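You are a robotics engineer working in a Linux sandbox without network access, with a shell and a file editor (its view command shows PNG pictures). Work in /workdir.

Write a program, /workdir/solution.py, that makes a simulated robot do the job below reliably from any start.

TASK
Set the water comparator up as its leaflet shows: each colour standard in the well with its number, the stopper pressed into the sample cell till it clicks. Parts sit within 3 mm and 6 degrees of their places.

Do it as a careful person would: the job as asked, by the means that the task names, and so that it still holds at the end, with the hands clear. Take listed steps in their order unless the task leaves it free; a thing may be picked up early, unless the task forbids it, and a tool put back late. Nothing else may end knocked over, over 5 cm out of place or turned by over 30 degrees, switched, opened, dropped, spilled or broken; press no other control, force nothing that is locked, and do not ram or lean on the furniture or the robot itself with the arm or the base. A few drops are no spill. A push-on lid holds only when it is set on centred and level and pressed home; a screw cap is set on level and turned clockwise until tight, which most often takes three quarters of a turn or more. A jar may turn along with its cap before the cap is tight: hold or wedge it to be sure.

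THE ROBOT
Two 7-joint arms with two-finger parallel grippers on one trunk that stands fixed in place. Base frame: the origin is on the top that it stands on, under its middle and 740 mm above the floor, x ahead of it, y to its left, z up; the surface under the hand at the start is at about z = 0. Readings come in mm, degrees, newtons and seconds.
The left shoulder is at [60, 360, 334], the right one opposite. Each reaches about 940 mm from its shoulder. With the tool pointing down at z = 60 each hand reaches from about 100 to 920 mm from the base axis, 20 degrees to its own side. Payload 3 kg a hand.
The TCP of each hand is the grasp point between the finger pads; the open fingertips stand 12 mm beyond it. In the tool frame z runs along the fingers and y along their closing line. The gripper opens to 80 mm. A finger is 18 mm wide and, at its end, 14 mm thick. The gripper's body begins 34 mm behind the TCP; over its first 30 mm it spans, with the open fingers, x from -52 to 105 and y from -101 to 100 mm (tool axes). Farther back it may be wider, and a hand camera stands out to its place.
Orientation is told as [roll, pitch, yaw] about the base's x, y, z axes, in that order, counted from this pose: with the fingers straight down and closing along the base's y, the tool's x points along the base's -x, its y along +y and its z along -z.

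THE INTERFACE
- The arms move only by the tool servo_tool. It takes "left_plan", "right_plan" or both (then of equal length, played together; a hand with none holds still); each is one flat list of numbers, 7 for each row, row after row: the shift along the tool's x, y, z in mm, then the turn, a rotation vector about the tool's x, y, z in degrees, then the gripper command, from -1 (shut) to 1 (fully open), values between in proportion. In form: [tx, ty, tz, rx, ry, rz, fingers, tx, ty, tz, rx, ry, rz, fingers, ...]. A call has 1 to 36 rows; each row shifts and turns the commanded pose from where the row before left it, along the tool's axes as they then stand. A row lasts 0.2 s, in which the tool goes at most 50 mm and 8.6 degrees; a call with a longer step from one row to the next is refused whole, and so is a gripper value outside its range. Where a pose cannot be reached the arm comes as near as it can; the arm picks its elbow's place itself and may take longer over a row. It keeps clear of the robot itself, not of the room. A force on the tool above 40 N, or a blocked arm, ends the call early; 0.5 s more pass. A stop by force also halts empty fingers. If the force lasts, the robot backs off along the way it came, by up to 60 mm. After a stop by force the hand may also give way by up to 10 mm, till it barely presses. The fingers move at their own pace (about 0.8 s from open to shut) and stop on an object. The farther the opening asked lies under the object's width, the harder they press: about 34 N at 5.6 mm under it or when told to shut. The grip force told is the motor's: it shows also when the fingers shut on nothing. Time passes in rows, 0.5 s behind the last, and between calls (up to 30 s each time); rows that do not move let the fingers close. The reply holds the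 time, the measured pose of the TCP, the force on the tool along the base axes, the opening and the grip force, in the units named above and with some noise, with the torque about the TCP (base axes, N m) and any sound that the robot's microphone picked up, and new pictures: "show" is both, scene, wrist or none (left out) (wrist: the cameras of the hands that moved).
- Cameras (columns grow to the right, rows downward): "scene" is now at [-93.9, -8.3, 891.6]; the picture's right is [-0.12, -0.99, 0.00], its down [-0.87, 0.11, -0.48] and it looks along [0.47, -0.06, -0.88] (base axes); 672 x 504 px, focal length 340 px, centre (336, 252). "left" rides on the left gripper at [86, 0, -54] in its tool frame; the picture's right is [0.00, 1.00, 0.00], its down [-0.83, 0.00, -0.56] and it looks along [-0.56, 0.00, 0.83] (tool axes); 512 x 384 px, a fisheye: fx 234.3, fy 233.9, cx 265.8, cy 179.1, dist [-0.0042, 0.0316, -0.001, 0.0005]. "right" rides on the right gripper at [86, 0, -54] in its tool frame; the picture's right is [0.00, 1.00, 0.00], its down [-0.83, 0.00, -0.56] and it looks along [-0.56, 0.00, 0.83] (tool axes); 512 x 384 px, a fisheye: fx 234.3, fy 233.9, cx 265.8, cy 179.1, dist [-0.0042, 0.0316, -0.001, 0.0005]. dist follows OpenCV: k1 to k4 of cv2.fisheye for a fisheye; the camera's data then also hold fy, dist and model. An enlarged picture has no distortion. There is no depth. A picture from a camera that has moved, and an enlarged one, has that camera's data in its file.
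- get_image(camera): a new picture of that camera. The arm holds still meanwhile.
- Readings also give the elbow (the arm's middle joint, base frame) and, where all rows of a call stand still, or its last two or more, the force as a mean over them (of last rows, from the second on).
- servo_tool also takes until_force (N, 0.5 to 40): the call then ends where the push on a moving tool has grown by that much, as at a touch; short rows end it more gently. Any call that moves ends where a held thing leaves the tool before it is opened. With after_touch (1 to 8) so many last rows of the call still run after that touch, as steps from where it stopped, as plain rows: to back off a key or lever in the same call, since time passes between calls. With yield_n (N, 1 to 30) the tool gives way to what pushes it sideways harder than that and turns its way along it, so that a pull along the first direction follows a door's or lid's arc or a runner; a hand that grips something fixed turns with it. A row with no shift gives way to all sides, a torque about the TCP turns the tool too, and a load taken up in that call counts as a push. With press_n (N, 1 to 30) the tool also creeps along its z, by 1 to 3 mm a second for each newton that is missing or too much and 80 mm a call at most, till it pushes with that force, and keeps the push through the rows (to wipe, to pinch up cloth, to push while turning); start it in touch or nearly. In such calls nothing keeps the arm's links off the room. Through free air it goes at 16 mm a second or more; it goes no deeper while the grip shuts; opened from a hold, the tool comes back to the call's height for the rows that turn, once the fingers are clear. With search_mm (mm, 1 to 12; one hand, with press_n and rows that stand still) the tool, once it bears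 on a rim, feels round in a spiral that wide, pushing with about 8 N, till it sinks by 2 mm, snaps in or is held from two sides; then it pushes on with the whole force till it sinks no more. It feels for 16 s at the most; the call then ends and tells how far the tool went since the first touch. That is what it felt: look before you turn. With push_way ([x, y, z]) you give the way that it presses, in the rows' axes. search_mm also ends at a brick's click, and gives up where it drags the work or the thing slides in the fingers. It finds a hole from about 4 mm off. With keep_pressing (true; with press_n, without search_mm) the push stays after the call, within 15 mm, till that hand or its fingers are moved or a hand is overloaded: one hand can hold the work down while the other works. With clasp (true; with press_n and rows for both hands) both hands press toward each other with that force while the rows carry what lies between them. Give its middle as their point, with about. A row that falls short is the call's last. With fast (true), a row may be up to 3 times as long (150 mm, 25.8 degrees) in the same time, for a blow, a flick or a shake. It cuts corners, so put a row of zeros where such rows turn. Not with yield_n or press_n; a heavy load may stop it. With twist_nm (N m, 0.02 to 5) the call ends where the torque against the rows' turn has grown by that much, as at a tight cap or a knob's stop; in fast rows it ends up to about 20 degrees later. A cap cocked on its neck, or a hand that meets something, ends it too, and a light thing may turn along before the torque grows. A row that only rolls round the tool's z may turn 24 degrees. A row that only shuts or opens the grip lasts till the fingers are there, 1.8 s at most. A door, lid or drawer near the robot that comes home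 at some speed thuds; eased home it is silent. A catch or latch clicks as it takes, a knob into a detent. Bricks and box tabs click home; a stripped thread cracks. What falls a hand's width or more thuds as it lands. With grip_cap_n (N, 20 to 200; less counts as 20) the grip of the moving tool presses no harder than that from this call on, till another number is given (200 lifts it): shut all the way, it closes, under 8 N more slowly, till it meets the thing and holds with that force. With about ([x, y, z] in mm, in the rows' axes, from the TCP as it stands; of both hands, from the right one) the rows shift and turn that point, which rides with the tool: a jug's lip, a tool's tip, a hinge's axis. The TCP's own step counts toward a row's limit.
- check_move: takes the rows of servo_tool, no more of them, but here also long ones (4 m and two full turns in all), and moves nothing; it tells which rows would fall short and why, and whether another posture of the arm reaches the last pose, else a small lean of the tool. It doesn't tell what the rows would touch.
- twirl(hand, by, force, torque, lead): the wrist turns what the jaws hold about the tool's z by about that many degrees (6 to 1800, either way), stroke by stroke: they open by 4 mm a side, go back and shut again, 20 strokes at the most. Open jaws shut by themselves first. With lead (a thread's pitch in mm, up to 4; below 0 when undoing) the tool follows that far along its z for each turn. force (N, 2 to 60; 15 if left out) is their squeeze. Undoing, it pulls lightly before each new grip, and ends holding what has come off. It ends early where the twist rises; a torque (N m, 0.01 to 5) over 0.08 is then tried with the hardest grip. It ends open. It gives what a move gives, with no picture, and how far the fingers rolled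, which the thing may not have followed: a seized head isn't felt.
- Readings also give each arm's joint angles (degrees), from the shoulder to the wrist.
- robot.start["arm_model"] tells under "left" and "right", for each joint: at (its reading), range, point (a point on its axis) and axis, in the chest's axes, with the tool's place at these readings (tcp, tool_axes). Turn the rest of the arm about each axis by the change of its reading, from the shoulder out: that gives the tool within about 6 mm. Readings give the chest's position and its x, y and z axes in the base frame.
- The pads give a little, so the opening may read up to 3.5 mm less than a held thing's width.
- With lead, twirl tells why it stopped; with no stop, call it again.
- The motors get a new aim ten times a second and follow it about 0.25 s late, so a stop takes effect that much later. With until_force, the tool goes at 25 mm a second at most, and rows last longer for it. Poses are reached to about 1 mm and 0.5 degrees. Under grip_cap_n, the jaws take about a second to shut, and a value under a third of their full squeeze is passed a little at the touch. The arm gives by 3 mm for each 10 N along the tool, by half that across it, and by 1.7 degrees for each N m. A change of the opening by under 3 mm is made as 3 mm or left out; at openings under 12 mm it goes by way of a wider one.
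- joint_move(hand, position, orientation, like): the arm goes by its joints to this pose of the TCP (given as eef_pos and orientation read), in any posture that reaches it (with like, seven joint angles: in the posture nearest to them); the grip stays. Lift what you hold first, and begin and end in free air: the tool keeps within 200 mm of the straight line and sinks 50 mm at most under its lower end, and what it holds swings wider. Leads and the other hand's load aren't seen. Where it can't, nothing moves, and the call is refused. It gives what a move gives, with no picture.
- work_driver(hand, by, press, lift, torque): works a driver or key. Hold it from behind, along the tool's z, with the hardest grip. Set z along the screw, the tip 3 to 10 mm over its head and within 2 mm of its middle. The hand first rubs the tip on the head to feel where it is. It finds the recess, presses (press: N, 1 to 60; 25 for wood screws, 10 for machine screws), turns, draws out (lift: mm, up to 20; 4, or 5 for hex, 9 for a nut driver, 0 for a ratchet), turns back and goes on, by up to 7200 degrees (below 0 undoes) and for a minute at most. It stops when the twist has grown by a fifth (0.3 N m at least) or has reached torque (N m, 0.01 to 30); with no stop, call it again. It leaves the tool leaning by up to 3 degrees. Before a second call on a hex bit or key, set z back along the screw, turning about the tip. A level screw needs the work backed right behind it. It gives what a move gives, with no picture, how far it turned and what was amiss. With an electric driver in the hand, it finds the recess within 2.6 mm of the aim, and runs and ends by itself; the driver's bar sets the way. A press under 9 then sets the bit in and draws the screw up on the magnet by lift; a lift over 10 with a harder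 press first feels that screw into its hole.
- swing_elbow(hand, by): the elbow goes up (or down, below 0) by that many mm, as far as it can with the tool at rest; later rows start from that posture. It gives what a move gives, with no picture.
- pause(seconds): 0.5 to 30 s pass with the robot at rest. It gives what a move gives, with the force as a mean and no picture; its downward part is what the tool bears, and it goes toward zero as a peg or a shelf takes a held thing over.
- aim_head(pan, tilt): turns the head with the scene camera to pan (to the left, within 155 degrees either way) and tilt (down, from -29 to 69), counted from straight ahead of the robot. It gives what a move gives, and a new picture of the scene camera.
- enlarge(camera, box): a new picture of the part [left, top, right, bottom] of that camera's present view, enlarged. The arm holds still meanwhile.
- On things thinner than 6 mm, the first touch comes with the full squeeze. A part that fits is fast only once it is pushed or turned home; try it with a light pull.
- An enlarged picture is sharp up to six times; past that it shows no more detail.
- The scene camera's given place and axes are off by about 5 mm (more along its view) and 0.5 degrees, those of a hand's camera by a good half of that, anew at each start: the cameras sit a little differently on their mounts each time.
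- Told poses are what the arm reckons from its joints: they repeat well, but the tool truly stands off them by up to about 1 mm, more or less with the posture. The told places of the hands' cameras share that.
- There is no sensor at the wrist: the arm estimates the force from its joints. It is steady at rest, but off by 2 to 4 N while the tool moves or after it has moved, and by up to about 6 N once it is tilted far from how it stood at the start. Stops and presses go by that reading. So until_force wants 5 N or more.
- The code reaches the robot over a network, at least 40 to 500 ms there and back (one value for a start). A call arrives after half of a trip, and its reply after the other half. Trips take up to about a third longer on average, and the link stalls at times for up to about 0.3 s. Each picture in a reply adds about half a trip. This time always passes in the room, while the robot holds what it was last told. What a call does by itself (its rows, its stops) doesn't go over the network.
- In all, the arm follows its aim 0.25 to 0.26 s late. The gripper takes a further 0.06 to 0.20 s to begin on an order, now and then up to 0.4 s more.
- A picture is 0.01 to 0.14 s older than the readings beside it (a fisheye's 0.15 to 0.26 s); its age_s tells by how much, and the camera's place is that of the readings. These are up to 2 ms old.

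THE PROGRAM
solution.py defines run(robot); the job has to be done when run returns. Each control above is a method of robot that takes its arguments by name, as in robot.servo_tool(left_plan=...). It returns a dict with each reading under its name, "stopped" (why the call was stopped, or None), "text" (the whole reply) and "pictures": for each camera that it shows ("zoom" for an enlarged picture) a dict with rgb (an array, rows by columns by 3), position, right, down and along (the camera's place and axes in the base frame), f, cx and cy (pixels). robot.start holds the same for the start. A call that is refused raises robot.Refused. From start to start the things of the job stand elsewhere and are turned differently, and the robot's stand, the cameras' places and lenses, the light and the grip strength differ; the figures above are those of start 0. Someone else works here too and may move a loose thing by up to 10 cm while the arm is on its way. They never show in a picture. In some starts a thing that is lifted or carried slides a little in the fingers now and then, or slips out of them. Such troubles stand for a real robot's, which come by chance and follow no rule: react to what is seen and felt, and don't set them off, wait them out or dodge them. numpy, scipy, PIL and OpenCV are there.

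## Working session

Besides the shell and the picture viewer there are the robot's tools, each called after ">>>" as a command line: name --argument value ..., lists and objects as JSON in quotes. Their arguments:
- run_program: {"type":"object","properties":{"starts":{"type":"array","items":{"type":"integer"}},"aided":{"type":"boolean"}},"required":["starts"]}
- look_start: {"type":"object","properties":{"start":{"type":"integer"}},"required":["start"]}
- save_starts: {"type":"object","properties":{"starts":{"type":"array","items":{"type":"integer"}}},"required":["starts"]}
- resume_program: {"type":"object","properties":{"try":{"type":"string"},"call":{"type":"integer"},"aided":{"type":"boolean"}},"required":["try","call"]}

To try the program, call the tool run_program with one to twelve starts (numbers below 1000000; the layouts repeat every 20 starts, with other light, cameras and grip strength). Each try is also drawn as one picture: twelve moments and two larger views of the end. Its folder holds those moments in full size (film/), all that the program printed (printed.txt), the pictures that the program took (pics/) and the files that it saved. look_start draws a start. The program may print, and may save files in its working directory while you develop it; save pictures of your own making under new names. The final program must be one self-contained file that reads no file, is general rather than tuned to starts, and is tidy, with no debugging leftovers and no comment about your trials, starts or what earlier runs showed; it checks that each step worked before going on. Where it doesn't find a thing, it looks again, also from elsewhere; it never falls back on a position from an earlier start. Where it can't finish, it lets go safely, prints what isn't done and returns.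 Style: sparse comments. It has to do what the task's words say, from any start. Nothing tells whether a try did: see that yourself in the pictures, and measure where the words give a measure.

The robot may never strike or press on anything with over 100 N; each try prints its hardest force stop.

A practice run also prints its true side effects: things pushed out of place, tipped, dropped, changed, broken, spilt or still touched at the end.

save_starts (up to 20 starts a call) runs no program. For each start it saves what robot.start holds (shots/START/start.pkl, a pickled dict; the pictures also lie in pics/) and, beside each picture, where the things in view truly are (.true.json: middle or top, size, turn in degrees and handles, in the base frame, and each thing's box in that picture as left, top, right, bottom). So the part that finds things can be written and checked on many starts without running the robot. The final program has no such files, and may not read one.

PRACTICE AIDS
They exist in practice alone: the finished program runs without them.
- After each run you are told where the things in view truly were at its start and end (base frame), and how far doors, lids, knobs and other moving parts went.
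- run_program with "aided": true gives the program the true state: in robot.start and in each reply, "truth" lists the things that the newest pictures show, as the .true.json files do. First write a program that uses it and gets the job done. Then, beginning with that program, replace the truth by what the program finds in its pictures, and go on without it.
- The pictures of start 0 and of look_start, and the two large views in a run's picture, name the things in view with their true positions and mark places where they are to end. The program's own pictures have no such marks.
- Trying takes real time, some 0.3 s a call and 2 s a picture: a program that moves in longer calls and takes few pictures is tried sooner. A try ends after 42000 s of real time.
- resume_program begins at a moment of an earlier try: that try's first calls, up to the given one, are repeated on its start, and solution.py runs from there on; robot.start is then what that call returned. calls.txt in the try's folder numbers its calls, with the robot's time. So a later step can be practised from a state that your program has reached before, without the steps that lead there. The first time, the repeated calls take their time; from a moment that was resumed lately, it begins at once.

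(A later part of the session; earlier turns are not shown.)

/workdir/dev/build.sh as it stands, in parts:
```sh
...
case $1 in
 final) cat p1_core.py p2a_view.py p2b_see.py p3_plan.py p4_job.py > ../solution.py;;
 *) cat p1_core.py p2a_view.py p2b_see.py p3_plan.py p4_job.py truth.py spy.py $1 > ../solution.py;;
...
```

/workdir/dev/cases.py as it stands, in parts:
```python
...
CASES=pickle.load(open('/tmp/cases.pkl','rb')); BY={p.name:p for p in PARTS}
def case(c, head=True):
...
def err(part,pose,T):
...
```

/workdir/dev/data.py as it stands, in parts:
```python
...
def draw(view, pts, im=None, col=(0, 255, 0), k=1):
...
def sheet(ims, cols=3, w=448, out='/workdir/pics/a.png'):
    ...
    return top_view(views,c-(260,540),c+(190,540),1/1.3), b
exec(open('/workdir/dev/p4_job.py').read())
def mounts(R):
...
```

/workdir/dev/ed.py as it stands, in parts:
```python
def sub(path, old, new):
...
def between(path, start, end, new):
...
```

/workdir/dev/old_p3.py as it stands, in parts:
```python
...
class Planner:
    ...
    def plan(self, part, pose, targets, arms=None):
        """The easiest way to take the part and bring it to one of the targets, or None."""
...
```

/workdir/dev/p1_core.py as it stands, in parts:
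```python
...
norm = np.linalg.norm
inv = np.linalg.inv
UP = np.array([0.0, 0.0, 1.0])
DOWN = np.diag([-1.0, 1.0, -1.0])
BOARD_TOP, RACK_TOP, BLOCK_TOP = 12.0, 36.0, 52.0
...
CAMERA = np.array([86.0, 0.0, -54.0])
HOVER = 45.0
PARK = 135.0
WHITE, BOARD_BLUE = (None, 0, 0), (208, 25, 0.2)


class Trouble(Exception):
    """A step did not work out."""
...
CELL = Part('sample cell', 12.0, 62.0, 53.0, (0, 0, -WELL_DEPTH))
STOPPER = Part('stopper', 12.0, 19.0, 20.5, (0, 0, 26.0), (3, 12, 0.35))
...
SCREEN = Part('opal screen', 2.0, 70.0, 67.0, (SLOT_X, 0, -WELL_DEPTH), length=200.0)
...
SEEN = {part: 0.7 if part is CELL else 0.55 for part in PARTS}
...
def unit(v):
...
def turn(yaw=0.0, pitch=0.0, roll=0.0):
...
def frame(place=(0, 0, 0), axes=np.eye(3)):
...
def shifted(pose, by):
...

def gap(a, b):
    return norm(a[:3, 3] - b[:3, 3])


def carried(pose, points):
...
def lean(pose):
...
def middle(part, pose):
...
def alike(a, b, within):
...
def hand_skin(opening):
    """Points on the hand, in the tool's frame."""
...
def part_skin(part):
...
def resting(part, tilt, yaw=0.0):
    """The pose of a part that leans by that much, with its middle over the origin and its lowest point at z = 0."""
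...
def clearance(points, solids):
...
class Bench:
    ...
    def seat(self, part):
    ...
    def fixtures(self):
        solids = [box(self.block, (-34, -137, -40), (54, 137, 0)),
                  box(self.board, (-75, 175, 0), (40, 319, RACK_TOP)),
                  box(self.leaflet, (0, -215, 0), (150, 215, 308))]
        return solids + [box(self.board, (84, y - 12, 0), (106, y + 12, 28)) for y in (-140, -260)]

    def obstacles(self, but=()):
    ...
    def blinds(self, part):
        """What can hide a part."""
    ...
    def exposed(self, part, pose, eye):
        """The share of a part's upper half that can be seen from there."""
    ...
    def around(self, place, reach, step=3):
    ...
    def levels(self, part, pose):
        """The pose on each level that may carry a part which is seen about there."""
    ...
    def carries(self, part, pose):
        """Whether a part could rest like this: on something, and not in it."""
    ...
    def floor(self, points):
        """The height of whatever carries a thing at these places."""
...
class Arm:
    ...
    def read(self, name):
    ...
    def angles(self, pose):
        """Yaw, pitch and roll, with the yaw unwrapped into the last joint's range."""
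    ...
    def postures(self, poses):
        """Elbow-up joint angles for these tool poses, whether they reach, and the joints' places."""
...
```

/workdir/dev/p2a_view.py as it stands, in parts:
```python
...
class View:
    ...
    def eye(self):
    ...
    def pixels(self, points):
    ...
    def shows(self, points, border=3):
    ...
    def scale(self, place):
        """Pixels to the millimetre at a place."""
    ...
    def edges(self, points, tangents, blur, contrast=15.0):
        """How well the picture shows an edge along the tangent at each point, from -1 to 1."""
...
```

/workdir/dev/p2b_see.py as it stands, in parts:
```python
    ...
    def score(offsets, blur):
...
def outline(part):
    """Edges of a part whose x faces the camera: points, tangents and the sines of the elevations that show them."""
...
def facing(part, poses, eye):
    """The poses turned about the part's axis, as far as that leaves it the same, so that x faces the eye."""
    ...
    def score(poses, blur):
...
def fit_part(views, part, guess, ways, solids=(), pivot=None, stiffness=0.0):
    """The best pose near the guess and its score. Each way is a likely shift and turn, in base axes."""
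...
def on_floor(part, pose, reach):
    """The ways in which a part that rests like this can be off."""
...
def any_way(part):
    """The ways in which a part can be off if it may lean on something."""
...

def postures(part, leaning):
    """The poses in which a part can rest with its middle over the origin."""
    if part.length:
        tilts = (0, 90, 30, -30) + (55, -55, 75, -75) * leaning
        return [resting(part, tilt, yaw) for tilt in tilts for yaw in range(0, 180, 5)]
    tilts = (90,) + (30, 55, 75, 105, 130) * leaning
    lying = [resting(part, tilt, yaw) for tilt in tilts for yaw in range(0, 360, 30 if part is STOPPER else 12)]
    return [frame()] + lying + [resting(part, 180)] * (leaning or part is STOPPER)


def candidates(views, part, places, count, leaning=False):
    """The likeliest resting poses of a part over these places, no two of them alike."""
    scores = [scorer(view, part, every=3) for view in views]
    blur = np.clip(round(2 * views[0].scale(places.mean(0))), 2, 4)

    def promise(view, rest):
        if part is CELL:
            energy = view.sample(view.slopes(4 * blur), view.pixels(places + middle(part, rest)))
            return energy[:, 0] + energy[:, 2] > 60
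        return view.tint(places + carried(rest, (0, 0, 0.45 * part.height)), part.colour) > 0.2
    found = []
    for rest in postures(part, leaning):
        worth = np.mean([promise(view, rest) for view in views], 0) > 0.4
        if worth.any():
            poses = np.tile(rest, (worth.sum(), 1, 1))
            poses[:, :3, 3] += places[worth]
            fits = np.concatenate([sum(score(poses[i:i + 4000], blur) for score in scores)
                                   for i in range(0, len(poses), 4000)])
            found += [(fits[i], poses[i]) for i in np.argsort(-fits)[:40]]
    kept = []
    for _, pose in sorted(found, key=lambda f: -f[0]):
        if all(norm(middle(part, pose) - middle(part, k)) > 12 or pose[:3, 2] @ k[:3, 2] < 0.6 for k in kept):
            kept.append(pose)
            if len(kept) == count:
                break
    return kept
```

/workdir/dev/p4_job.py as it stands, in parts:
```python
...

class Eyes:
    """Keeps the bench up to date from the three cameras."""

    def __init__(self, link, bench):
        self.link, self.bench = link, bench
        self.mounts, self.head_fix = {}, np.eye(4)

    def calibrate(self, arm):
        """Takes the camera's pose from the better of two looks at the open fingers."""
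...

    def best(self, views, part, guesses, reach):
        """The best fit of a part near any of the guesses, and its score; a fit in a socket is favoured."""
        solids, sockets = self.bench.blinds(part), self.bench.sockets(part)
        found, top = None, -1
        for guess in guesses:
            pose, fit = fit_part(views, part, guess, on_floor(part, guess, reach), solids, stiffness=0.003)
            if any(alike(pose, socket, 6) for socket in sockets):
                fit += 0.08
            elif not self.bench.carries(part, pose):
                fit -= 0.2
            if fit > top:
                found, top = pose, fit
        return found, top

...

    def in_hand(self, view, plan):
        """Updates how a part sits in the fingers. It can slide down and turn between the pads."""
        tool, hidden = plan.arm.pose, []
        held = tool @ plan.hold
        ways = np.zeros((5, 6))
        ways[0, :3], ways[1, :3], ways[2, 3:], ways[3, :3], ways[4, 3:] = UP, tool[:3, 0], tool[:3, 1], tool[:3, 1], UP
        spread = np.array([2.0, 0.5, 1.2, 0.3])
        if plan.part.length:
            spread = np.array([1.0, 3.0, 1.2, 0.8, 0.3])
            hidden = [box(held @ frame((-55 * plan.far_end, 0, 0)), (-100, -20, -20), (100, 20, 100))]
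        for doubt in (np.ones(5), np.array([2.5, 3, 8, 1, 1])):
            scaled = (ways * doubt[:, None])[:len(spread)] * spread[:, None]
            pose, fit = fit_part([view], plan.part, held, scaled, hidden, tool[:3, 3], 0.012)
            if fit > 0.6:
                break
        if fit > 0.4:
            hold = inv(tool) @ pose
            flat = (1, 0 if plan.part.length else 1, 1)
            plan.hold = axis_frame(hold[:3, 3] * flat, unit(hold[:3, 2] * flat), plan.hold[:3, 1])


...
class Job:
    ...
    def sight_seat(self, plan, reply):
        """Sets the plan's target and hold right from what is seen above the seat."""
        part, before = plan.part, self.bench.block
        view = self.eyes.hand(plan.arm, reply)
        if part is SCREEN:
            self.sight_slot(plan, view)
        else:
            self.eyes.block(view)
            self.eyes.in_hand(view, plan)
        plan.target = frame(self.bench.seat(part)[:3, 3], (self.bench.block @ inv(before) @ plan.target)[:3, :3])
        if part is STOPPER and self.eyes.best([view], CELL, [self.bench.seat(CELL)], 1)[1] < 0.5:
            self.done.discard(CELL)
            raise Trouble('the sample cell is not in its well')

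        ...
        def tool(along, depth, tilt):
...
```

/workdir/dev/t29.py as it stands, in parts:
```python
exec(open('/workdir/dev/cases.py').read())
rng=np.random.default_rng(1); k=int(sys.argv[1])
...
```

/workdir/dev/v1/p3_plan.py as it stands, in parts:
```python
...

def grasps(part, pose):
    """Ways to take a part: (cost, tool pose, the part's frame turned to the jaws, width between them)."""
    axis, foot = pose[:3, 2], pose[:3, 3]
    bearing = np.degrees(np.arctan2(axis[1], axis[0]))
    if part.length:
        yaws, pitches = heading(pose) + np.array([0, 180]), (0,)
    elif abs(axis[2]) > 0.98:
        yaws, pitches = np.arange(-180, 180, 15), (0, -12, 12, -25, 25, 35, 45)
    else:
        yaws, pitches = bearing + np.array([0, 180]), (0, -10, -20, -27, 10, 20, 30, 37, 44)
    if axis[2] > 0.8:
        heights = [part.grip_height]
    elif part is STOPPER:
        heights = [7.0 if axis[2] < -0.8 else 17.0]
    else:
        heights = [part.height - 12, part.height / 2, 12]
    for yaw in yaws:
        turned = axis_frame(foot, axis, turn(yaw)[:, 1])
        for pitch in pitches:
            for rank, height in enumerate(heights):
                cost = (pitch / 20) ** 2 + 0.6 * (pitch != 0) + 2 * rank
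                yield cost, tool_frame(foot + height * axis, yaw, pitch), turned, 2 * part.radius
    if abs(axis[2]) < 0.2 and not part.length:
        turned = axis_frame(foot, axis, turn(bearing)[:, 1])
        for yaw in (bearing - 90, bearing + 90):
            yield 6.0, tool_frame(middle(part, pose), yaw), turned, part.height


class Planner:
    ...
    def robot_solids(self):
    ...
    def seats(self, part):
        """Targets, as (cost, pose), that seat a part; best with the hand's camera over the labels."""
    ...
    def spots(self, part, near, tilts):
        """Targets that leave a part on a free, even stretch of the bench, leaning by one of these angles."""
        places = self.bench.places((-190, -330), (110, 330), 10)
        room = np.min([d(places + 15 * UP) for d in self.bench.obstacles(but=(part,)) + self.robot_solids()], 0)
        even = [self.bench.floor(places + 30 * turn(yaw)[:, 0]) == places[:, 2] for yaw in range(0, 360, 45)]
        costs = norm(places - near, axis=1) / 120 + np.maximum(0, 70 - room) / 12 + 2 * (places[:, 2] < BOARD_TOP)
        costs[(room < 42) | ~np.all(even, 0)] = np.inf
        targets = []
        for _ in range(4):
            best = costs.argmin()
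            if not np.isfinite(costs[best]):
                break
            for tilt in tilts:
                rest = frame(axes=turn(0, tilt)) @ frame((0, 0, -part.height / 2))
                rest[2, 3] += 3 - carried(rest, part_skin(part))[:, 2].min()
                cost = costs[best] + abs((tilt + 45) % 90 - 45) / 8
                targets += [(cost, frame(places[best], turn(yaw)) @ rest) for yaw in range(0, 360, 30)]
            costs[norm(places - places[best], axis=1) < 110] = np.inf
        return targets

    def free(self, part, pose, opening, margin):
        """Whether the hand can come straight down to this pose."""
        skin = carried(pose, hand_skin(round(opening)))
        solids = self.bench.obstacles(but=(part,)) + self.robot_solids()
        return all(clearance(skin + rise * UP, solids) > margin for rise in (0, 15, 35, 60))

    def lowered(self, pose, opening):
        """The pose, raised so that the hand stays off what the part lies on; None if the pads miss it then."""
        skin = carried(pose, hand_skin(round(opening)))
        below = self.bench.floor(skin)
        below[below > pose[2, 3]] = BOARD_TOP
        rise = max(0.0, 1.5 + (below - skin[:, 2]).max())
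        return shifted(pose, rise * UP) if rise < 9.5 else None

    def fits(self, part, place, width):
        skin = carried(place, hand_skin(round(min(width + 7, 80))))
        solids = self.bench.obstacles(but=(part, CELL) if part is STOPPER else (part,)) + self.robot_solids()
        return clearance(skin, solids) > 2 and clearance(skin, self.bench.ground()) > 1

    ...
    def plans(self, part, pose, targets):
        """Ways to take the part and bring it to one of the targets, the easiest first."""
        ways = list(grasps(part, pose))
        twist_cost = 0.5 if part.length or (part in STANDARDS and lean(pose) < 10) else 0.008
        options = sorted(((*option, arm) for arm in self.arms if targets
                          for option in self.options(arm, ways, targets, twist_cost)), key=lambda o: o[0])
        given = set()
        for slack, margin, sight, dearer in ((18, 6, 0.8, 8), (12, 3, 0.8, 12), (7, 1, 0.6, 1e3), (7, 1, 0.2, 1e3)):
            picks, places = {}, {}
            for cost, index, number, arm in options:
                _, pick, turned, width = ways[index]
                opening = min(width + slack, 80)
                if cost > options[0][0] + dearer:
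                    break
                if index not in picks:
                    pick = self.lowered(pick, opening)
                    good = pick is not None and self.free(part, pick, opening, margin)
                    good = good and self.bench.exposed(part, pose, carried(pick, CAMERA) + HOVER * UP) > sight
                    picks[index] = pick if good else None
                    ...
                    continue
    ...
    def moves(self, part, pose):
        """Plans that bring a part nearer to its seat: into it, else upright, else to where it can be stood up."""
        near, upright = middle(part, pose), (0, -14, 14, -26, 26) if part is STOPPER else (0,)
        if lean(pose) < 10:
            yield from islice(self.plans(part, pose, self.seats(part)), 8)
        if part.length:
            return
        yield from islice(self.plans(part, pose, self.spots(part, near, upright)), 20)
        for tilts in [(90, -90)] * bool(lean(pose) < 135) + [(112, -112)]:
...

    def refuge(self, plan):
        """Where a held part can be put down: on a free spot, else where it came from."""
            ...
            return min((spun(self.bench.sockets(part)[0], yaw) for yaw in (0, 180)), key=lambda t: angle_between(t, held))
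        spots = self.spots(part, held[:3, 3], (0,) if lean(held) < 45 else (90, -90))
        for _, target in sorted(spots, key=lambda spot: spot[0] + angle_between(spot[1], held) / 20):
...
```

```bash
cd /workdir; cat > dev/t30.py <<'E'
exec(open('/workdir/dev/cases.py').read())
ims=[]
for i in map(int,sys.argv[1:]):
    c=CASES[i]; b,part,T,top,hands=case(c,False)
    for v in hands[:2]:
        u,w=v.pixels(middle(part,T)); r=int(v.scale(middle(part,T))*(part.height*0.6+12)); k=int(336/(1.5*r))+1
        im=cv2.resize(v.rgb,None,fx=k,fy=k,interpolation=cv2.INTER_CUBIC)
        im=draw(v,[carried(T,(0,0,part.height))],im,k=k)
        im=cv2.getRectSubPix(im,(2*r*k,int(1.5*r*k)),(float(u*k),float(w*k))); cv2.putText(im,str(i),(5,25),0,0.9,(255,255,0),2); ims.append(im)
sheet(ims,cols=4,w=336)
E
python3 dev/t30.py 13 35 17 25 29 44 48 12
```

```text
(no output)
```

View /workdir/pics/a.png

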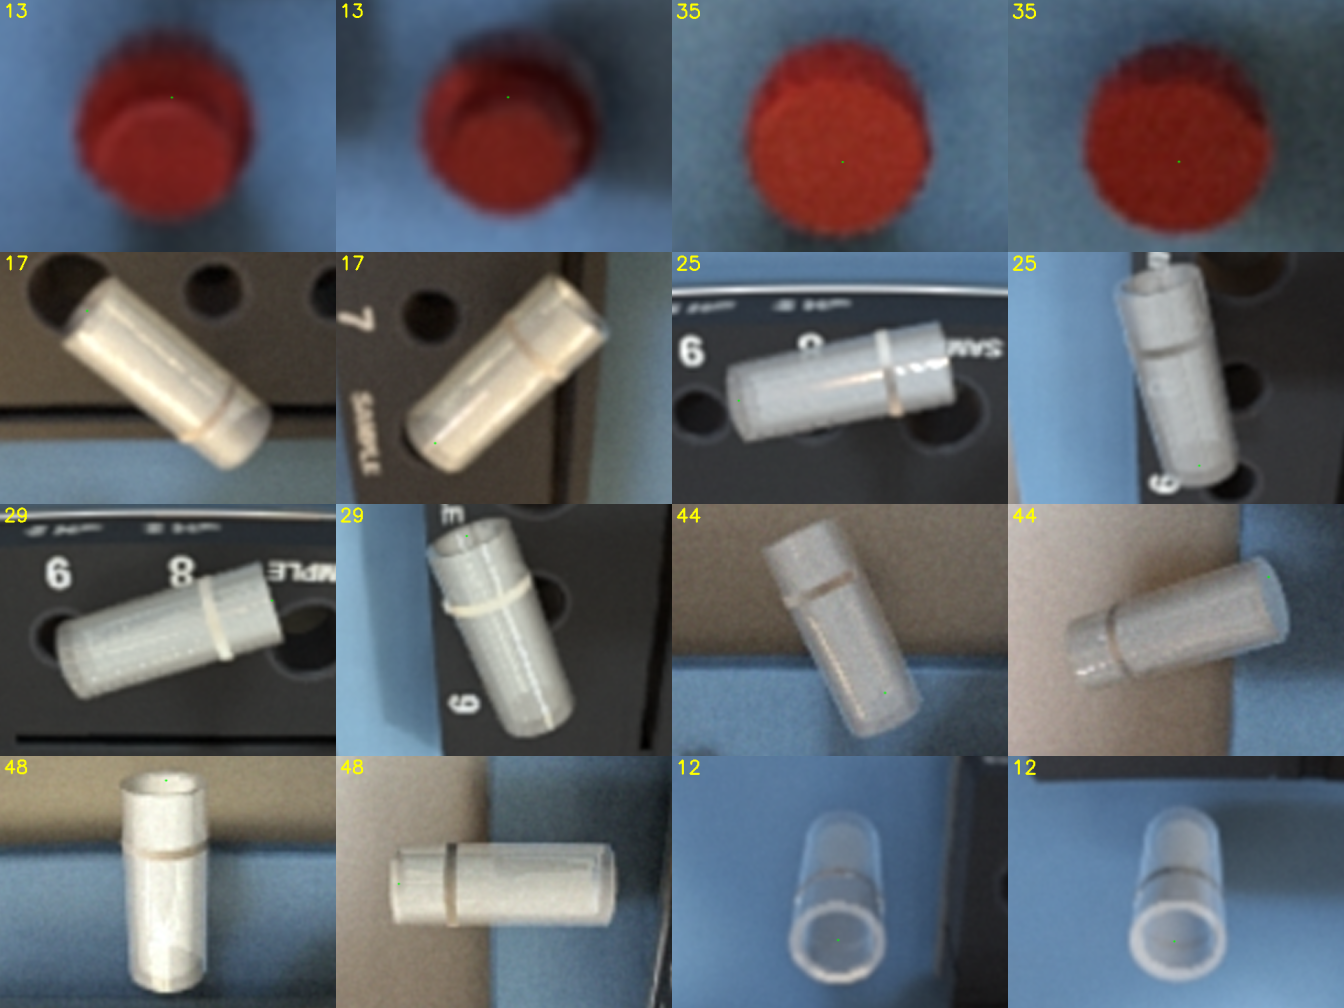

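```bash
cd /workdir; cat > dev/t31.py <<'E'
exec(open('/workdir/dev/cases.py').read())
for i in (13,35,40,53):
    c=CASES[i]; b,part,T,top,hands=case(c,False); m=middle(part,T)*(1,1,0)+12*UP
    out=[]
    for tilt in (0,180):
        g=shifted(resting(part,tilt),m)
        out.append([round(fit_part(v,part,g,np.diag([2,2,0.5,0,0,0])[:3],b.blinds(part),stiffness=0.003)[1],2) for v in ([hands[0]],[hands[1]],hands)])
    ly=max(fit_part(hands,part,shifted(resting(part,90,y),m),on_floor(part,resting(part,90,y),2),b.blinds(part),stiffness=0.003)[1] for y in range(0,360,30))
    print(i,lean(T),out,round(ly,2))
E
python3 dev/t31.py
```

```text
13 180.0 [[0.92, 0.76, 0.81], [0.9, 0.84, 0.86]] 0.73
35 0.0 [[1.13, 1.01, 1.06], [1.06, 0.96, 0.85]] 0.88
40 0.0 [[1.08, 1.04, 1.03], [1.0, 1.03, 0.86]] 0.88
53 0.0 [[1.1, 1.09, 1.08], [1.04, 1.02, 0.87]] 0.87
```

```bash
cd /workdir; cat > /tmp/e2.py <<'E'
exec(open('dev/ed.py').read())
# ---- core
sub('p1_core.py', '''def gap(a, b):''', '''def above(tool, rise):
    """The tool drawn back upward, keeping what lies between the fingers between them."""
    return shifted(tool, rise * unit(UP - tool[:3, 1] * tool[2, 1]))


def gap(a, b):''')
sub('p1_core.py', '''(106, y + 12, 28))''', '''(106, y + 12, 30))''')
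sub('p1_core.py', '''PARK = 135.0
''', '''PARK = 135.0
MEETING = (480.0, 0.0, 330.0)
''')
# ---- see
between('p2b_see.py', 'def postures(part, leaning):', 'def candidates(', '''def postures(part, leaning):
    """The poses in which a part can rest with its middle over the origin: by itself, or leaning on something."""
    if part.length:
        tilts = (25, -25, 50, -50, 75, -75) if leaning else (0, 90)
        return [resting(part, tilt, yaw) for tilt in tilts for yaw in range(0, 180, 5)]
    tilts = (25, 50, 75, 105, 130) if leaning else (90,)
    poses = [resting(part, tilt, yaw) for tilt in tilts for yaw in range(0, 360, 30 if part is STOPPER else 12)]
    return poses + [resting(part, tilt) for tilt in ((0, 180) if part is STOPPER else (0,)) if not leaning]


''')
# ---- plan
between('p3_plan.py', 'def grasps(part, pose):', '    if axis[2] > 0.8:', '''def plate_grasps(part, pose):
    """Ways to take a plate: by its faces at the upper edge, or off its middle by the two long edges."""
    half = frame((0, 0, part.height / 2))
    for flip in (turn(), turn(180), turn(0, 180), turn(0, 0, 180)):
        twin = pose @ half @ frame(axes=flip) @ inv(half)
        if twin[2, 2] > 0.6:
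            for x in range(-75, 76, 25):
                yield abs(x) / 12, twin @ frame((x, 0, part.grip_height), DOWN), twin, 2 * part.radius
        if twin[2, 1] > 0.6:
            for x in (-88, -70, -50, 50, 70, 88):
                yield abs(x) / 30, twin @ frame((x, 4, part.height / 2), turn(0, 0, 90)), twin, part.height


def grasps(part, pose):
    """Ways to take a part: (cost, tool pose, the part's frame turned to the jaws, width between them)."""
    if part.length:
        yield from plate_grasps(part, pose)
        return
    axis, foot = pose[:3, 2], pose[:3, 3]
    bearing = np.degrees(np.arctan2(axis[1], axis[0]))
    if abs(axis[2]) > 0.98:
        yaws, pitches = np.arange(-180, 180, 15), (0, -12, 12, -25, 25, 35, 45)
    else:
        yaws, pitches = bearing + np.array([0, 180]), (0, -10, -20, -27, 10, 20, 30, 37, 44)
''')
sub('p3_plan.py', 'if abs(axis[2]) < 0.2 and not part.length:', 'if abs(axis[2]) < 0.2:')
sub('p3_plan.py', '''        """Targets that leave a part on a free, even stretch of the bench, leaning by one of these angles."""
''', '''        """Targets that leave a part on a free, even stretch of the bench, leaning by one of these angles."""
        if part.length:
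            behind = self.bench.board @ frame((70, 0, BOARD_TOP))
            return [(0, behind @ resting(part, tilt, yaw)) for tilt in tilts for yaw in (-90, 90)]
''')
sub('p3_plan.py', '''                rest = frame(axes=turn(0, tilt)) @ frame((0, 0, -part.height / 2))
                rest[2, 3] += 3 - carried(rest, part_skin(part))[:, 2].min()
                cost = costs[best] + abs((tilt + 45) % 90 - 45) / 8
                targets += [(cost, frame(places[best], turn(yaw)) @ rest) for yaw in range(0, 360, 30)]
''', '''                cost, place = costs[best] + abs((tilt + 45) % 90 - 45) / 8, places[best] + 3 * UP
                targets += [(cost, shifted(resting(part, tilt, yaw), place)) for yaw in range(0, 360, 30)]
''')
between('p3_plan.py', '    def free(self, part, pose, opening, margin):', '    def fits(', '''    def free(self, part, pose, opening, margin):
        """Whether the hand can come down to this pose."""
        solids = self.bench.obstacles(but=(part,)) + self.robot_solids()
        return all(clearance(carried(above(pose, rise), hand_skin(round(opening))), solids) > margin
                   for rise in (0, 15, 35, 60))

    def lowered(self, pose, opening):
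        """The pose, raised so that the hand stays off what the part lies on; None if the pads miss it then."""
        skin = carried(pose, hand_skin(round(opening)))
        below = self.bench.floor(skin)
        below[below > pose[2, 3]] = BOARD_TOP
        rise = max(0.0, 1.5 + (below - skin[:, 2]).max()) / np.hypot(*pose[:2, 1])
        return above(pose, rise) if rise < 9.5 else None

''')
sub('p3_plan.py', 'carried(pick, CAMERA) + HOVER * UP) > sight', 'carried(above(pick, HOVER), CAMERA)) > sight')
sub('p3_plan.py', '''        if lean(pose) < 10:
            yield from islice(self.plans(part, pose, self.seats(part)), 8)
        if part.length:
            return
''', '''        if lean(pose) < 10 or part.length:
            yield from islice(self.plans(part, pose, self.seats(part)), 12)
        if part.length:
            yield from self.plans(part, pose, self.spots(part, near, (90,)))
            return
''')
between('p3_plan.py', '    def refuge(self, plan):', '        spots = self.spots(part, held', '''    def drags(self, pose):
        """Shifts that take the lying screen to where a hand gets round its edges."""
        centre = middle(SCREEN, pose)
        lying = shifted(resting(SCREEN, 90, np.degrees(np.angle(pose[:2, 0] @ (1, 1j)))), centre * (1, 1, 0))
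        for shift in (length * turn(yaw)[:, 0] for length in (30, 50, 80) for yaw in range(0, 360, 30)):
            end = shifted(lying, shift + self.bench.floor(centre + shift)[0] * UP)
            way = np.vstack([carried(end, part_skin(SCREEN)) - share * shift for share in (0, 0.3, 0.6)])
            if clearance(way, self.bench.obstacles(but=(SCREEN,))) > 1 and next(self.moves(SCREEN, end), None):
                yield shift

    def refuge(self, plan):
        """Where a held part can be put down: on a free spot, else where it came from."""
        part, held = plan.part, plan.arm.pose @ plan.hold
''')
E
python3 /tmp/e2.py; cat > /tmp/e3.py <<'E'
exec(open('dev/ed.py').read())
sub('p4_job.py', "self.mounts, self.head_fix = {}, np.eye(4)", "self.mounts, self.head_fix, self.hints = {}, np.eye(4), {}")
between('p4_job.py', '    def best(self, views, part, guesses, reach):', '    def in_hand(', '''    def fits(self, views, part, guesses, reach):
        """The best pose of a resting part near each guess, with its score; one in a socket is favoured."""
        solids, sockets = self.bench.blinds(part), self.bench.sockets(part)
        found = []
        for guess in guesses:
            pose, fit = fit_part(views, part, guess, on_floor(part, guess, reach), solids, stiffness=0.003)
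            if any(alike(pose, socket, 6) for socket in sockets):
                fit += 0.08
            elif not self.bench.carries(part, pose):
                fit -= 0.2
            found.append((pose, fit))
        return found

    def search(self, view, part, places, guess=None):
        """Looks for a part near the guess or in its sockets, then over these places; notes it if it is found."""
        found = self.fits([view], part, [] if guess is None else self.bench.levels(part, guess), 4)
        if best(found)[1] < 0.85:
            found += self.fits([view], part, [s for s in self.bench.sockets(part) if view.shows(middle(part, s))], 2.5)
        places = places[view.shows(places)]
        if len(places) and (best(found)[1] < 0.85 or lean(best(found)[0]) > 10):
            guesses = candidates([view], part, places[::3] if part.length else places, 10)
            found += self.fits([view], part, [pose for guess in guesses for pose in self.bench.levels(part, guess)], 3)
        self.hints[part] = [(middle(part, pose), fit) for pose, fit in found]
        pose, fit = best(found)
        if fit > SEEN[part]:
            self.bench.parts[part] = pose
        return fit > SEEN[part]

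    def study(self, views, part, place):
        """The pose of a part near a place that best fits several views, however it lies or leans, and its score."""
        reach, step = (63, 9) if part.length else (32, 4)
        near = self.bench.around(place, reach, step)
        places = np.vstack([near * (1, 1, 0) + level * UP for level in np.unique(near[:, 2])])
        guesses = [pose for pose in self.bench.sockets(part) if norm(middle(part, pose) - place) < 2 * reach]
        found = self.fits(views, part, guesses + candidates(views, part, places, 5), step)
        solids = self.bench.blinds(part)
        free = [fit_part(views, part, guess, any_way(part), solids, stiffness=0.003)
                for guess in [pose for pose, _ in found] + candidates(views, part, places, 4, leaning=True)]
        if free:
            pose, fit = fit_part(views, part, best(free)[0], any_way(part) / 2, solids, stiffness=0.003)
            found.append((pose, fit - 0.15))
        return best(found)

    def close_up(self, view, part):
        """Updates an upright part's pose from close by, also if it has been moved."""
        guess = self.bench.parts.pop(part)
        if not self.search(view, part, self.bench.around(middle(part, guess), 130), guess):
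            raise Trouble(f'the {part.name} is not where it was seen')
        pose = self.bench.parts[part]
        if part.length and alike(pose, guess, 15):
            # Seen edge on, the screen doesn't show where its ends are.
            self.bench.parts[part] = pose @ frame((carried(inv(pose), guess[:3, 3])[0], 0, 0))

    def still_there(self, view, part):
        """False if the picture should show the part where it was last seen, and doesn't."""
        pose = self.bench.parts[part]
        if self.bench.exposed(part, pose, view.eye) < 0.75:
            return True
        return fit_part([view], part, pose, on_floor(part, pose, 1.5), self.bench.blinds(part), stiffness=0.003)[1] > 0.33

''')
sub('p4_job.py', '''class Eyes:''', '''def best(scored):
    return max(scored, key=lambda pair: pair[1], default=(None, -1))


class Eyes:''')
sub('p4_job.py', "self.eyes.best([view], CELL, [self.bench.seat(CELL)], 1)[1] < 0.5", "best(self.eyes.fits([view], CELL, [self.bench.seat(CELL)], 1))[1] < 0.5")
E
python3 /tmp/e3.py; cat > dev/t29.py <<'E'
exec(open('/workdir/dev/cases.py').read())
rng=np.random.default_rng(1); k=int(sys.argv[1])
for i,c in enumerate(CASES):
    if i%2!=k or not c['hands'] or i in (1,7,9,10): continue
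    b,part,T,top,hands=case(c,False); E=Eyes(None,b); t0=time.time()
    place=middle(part,T)+rng.uniform(-1,1,3)*(30 if part.length else 15)*np.array([1,1,0])
    pose,fit=E.study(hands,part,place); dt=time.time()-t0
    neg=CELL if part is not CELL else SCREEN
    b.parts[part]=T; b.parts.pop(neg,None); nf=E.study(hands,neg,place)[1] if i%3==0 else 0
    print(i,c['name'][:6],f'lean {lean(T):.0f}',err(part,pose,T),f'fit {fit:.2f} neg {nf:.2f} {dt:.0f}s',flush=True)
E
export OMP_NUM_THREADS=1 OPENBLAS_NUM_THREADS=1; (timeout 570 python3 dev/t29.py 0 > /tmp/o0 2>&1 &  timeout 570 python3 dev/t29.py 1 > /tmp/o1 2>&1; wait); paste /tmp/o0 /tmp/o1
```

```text
0 opal s lean 0   0.7mm   0d fit 1.06 neg 0.45 42s	3 opal s lean 90   0.4mm   0d fit 1.14 neg 0.29 40s
2 opal s lean 0   0.6mm   1d fit 1.00 neg 0.00 31s	5 opal s lean 8   1.7mm   0d fit 1.04 neg 0.00 31s
4 opal s lean 33   1.6mm   0d fit 1.12 neg 0.00 27s	11 opal s lean 0   0.2mm   0d fit 1.21 neg 0.00 28s
6 opal s lean 0   0.4mm   0d fit 1.08 neg 0.56 32s	13 stoppe lean 180   1.3mm   0d fit 0.86 neg 0.00 4s
8 opal s lean 80   0.8mm   1d fit 1.14 neg 0.00 38s	15 blue s lean 0   0.6mm   0d fit 1.00 neg 0.36 6s
12 sample lean 0   0.8mm   0d fit 1.05 neg 0.35 7s	17 sample lean 90   0.5mm 179d fit 0.74 neg 0.00 10s
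14 yellow lean 90   1.5mm   0d fit 1.00 neg 0.00 7s	19 blue s lean 0   0.4mm   0d fit 0.69 neg 0.00 6s
16 purple lean 90   0.7mm 176d fit 0.85 neg 0.00 7s	23 blue s lean 0   0.4mm   0d fit 0.89 neg 0.00 6s
18 teal s lean 90   1.4mm   2d fit 0.83 neg 0.40 5s	25 sample lean 90   1.0mm 180d fit 0.75 neg 0.00 10s
20 purple lean 90   0.4mm   1d fit 0.88 neg 0.00 6s	27 teal s lean 53   2.4mm  17d fit 0.79 neg 0.48 7s
22 teal s lean 0   0.9mm   0d fit 0.77 neg 0.00 6s	29 sample lean 90   0.0mm   0d fit 0.91 neg 0.00 10s
24 purple lean 90   0.5mm   1d fit 0.94 neg 0.37 7s	35 stoppe lean 0   1.3mm   0d fit 1.06 neg 0.00 4s
26 yellow lean 90   1.2mm   0d fit 1.01 neg 0.00 6s	37 green  lean 0   1.1mm   0d fit 1.15 neg 0.00 6s
28 blue s lean 0   0.4mm   0d fit 0.83 neg 0.00 7s	39 sample lean 0   1.2mm   0d fit 0.86 neg 0.31 11s
32 blue s lean 90   1.3mm   1d fit 1.03 neg 0.00 7s	41 green  lean 90   0.7mm   0d fit 0.88 neg 0.00 6s
34 sample lean 0   0.6mm   0d fit 0.92 neg 0.00 7s	43 purple lean 0   0.5mm   0d fit 0.80 neg 0.00 6s
36 orange lean 0   0.4mm   0d fit 1.00 neg 0.45 6s	45 green  lean 89   1.1mm   1d fit 0.95 neg 0.44 7s
40 stoppe lean 0   0.9mm   0d fit 1.03 neg 0.00 4s	47 purple lean 0   1.4mm   0d fit 0.82 neg 0.00 6s
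42 teal s lean 0   0.1mm   0d fit 0.80 neg 0.39 6s	49 green  lean 1   0.8mm   1d fit 0.85 neg 0.00 7s
44 sample lean 104   2.2mm 148d fit 0.61 neg 0.00 8s	51 purple lean 89   0.5mm 179d fit 0.96 neg 0.43 7s
48 sample lean 91   0.7mm   1d fit 0.82 neg 0.49 8s	53 stoppe lean 0   1.1mm   0d fit 1.08 neg 0.00 4s
50 blue s lean 0   0.7mm   0d fit 0.62 neg 0.00 5s	55 green  lean 0   0.7mm   0d fit 0.87 neg 0.00 6s
52 sample lean 0   1.0mm   0d fit 0.99 neg 0.00 6s	
54 orange lean 0   0.6mm   0d fit 0.84 neg 0.53 5s	
56 purple lean 0   0.6mm   0d fit 0.75 neg 0.00 5s	
```

```bash
cd /workdir; cat > dev/t30.py <<'E'
exec(open('/workdir/dev/cases.py').read())
ims=[]
for i in map(int,sys.argv[1:]):
    c=CASES[i]; b,part,T,top,hands=case(c,False); P,fit=Eyes(None,b).study(hands,part,middle(part,T))
    for v in hands[:2]:
        u,w=v.pixels(middle(part,T)); r=int(v.scale(middle(part,T))*(part.height*0.6+12)); k=int(336/(1.5*r))+1
        im=cv2.resize(v.rgb,None,fx=k,fy=k,interpolation=cv2.INTER_CUBIC)
        im=draw(v,carried(facing(part,P[None],v.eye)[0],outline(part)[0]),im,k=k)
        im=cv2.getRectSubPix(im,(2*r*k,int(1.5*r*k)),(float(u*k),float(w*k))); cv2.putText(im,f'{i} {lean(P):.0f}',(5,25),0,0.9,(255,255,0),2); ims.append(im)
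sheet(ims,cols=4,w=336)
E
python3 dev/t30.py 16 51 27 44
```

```text
(no output)
```

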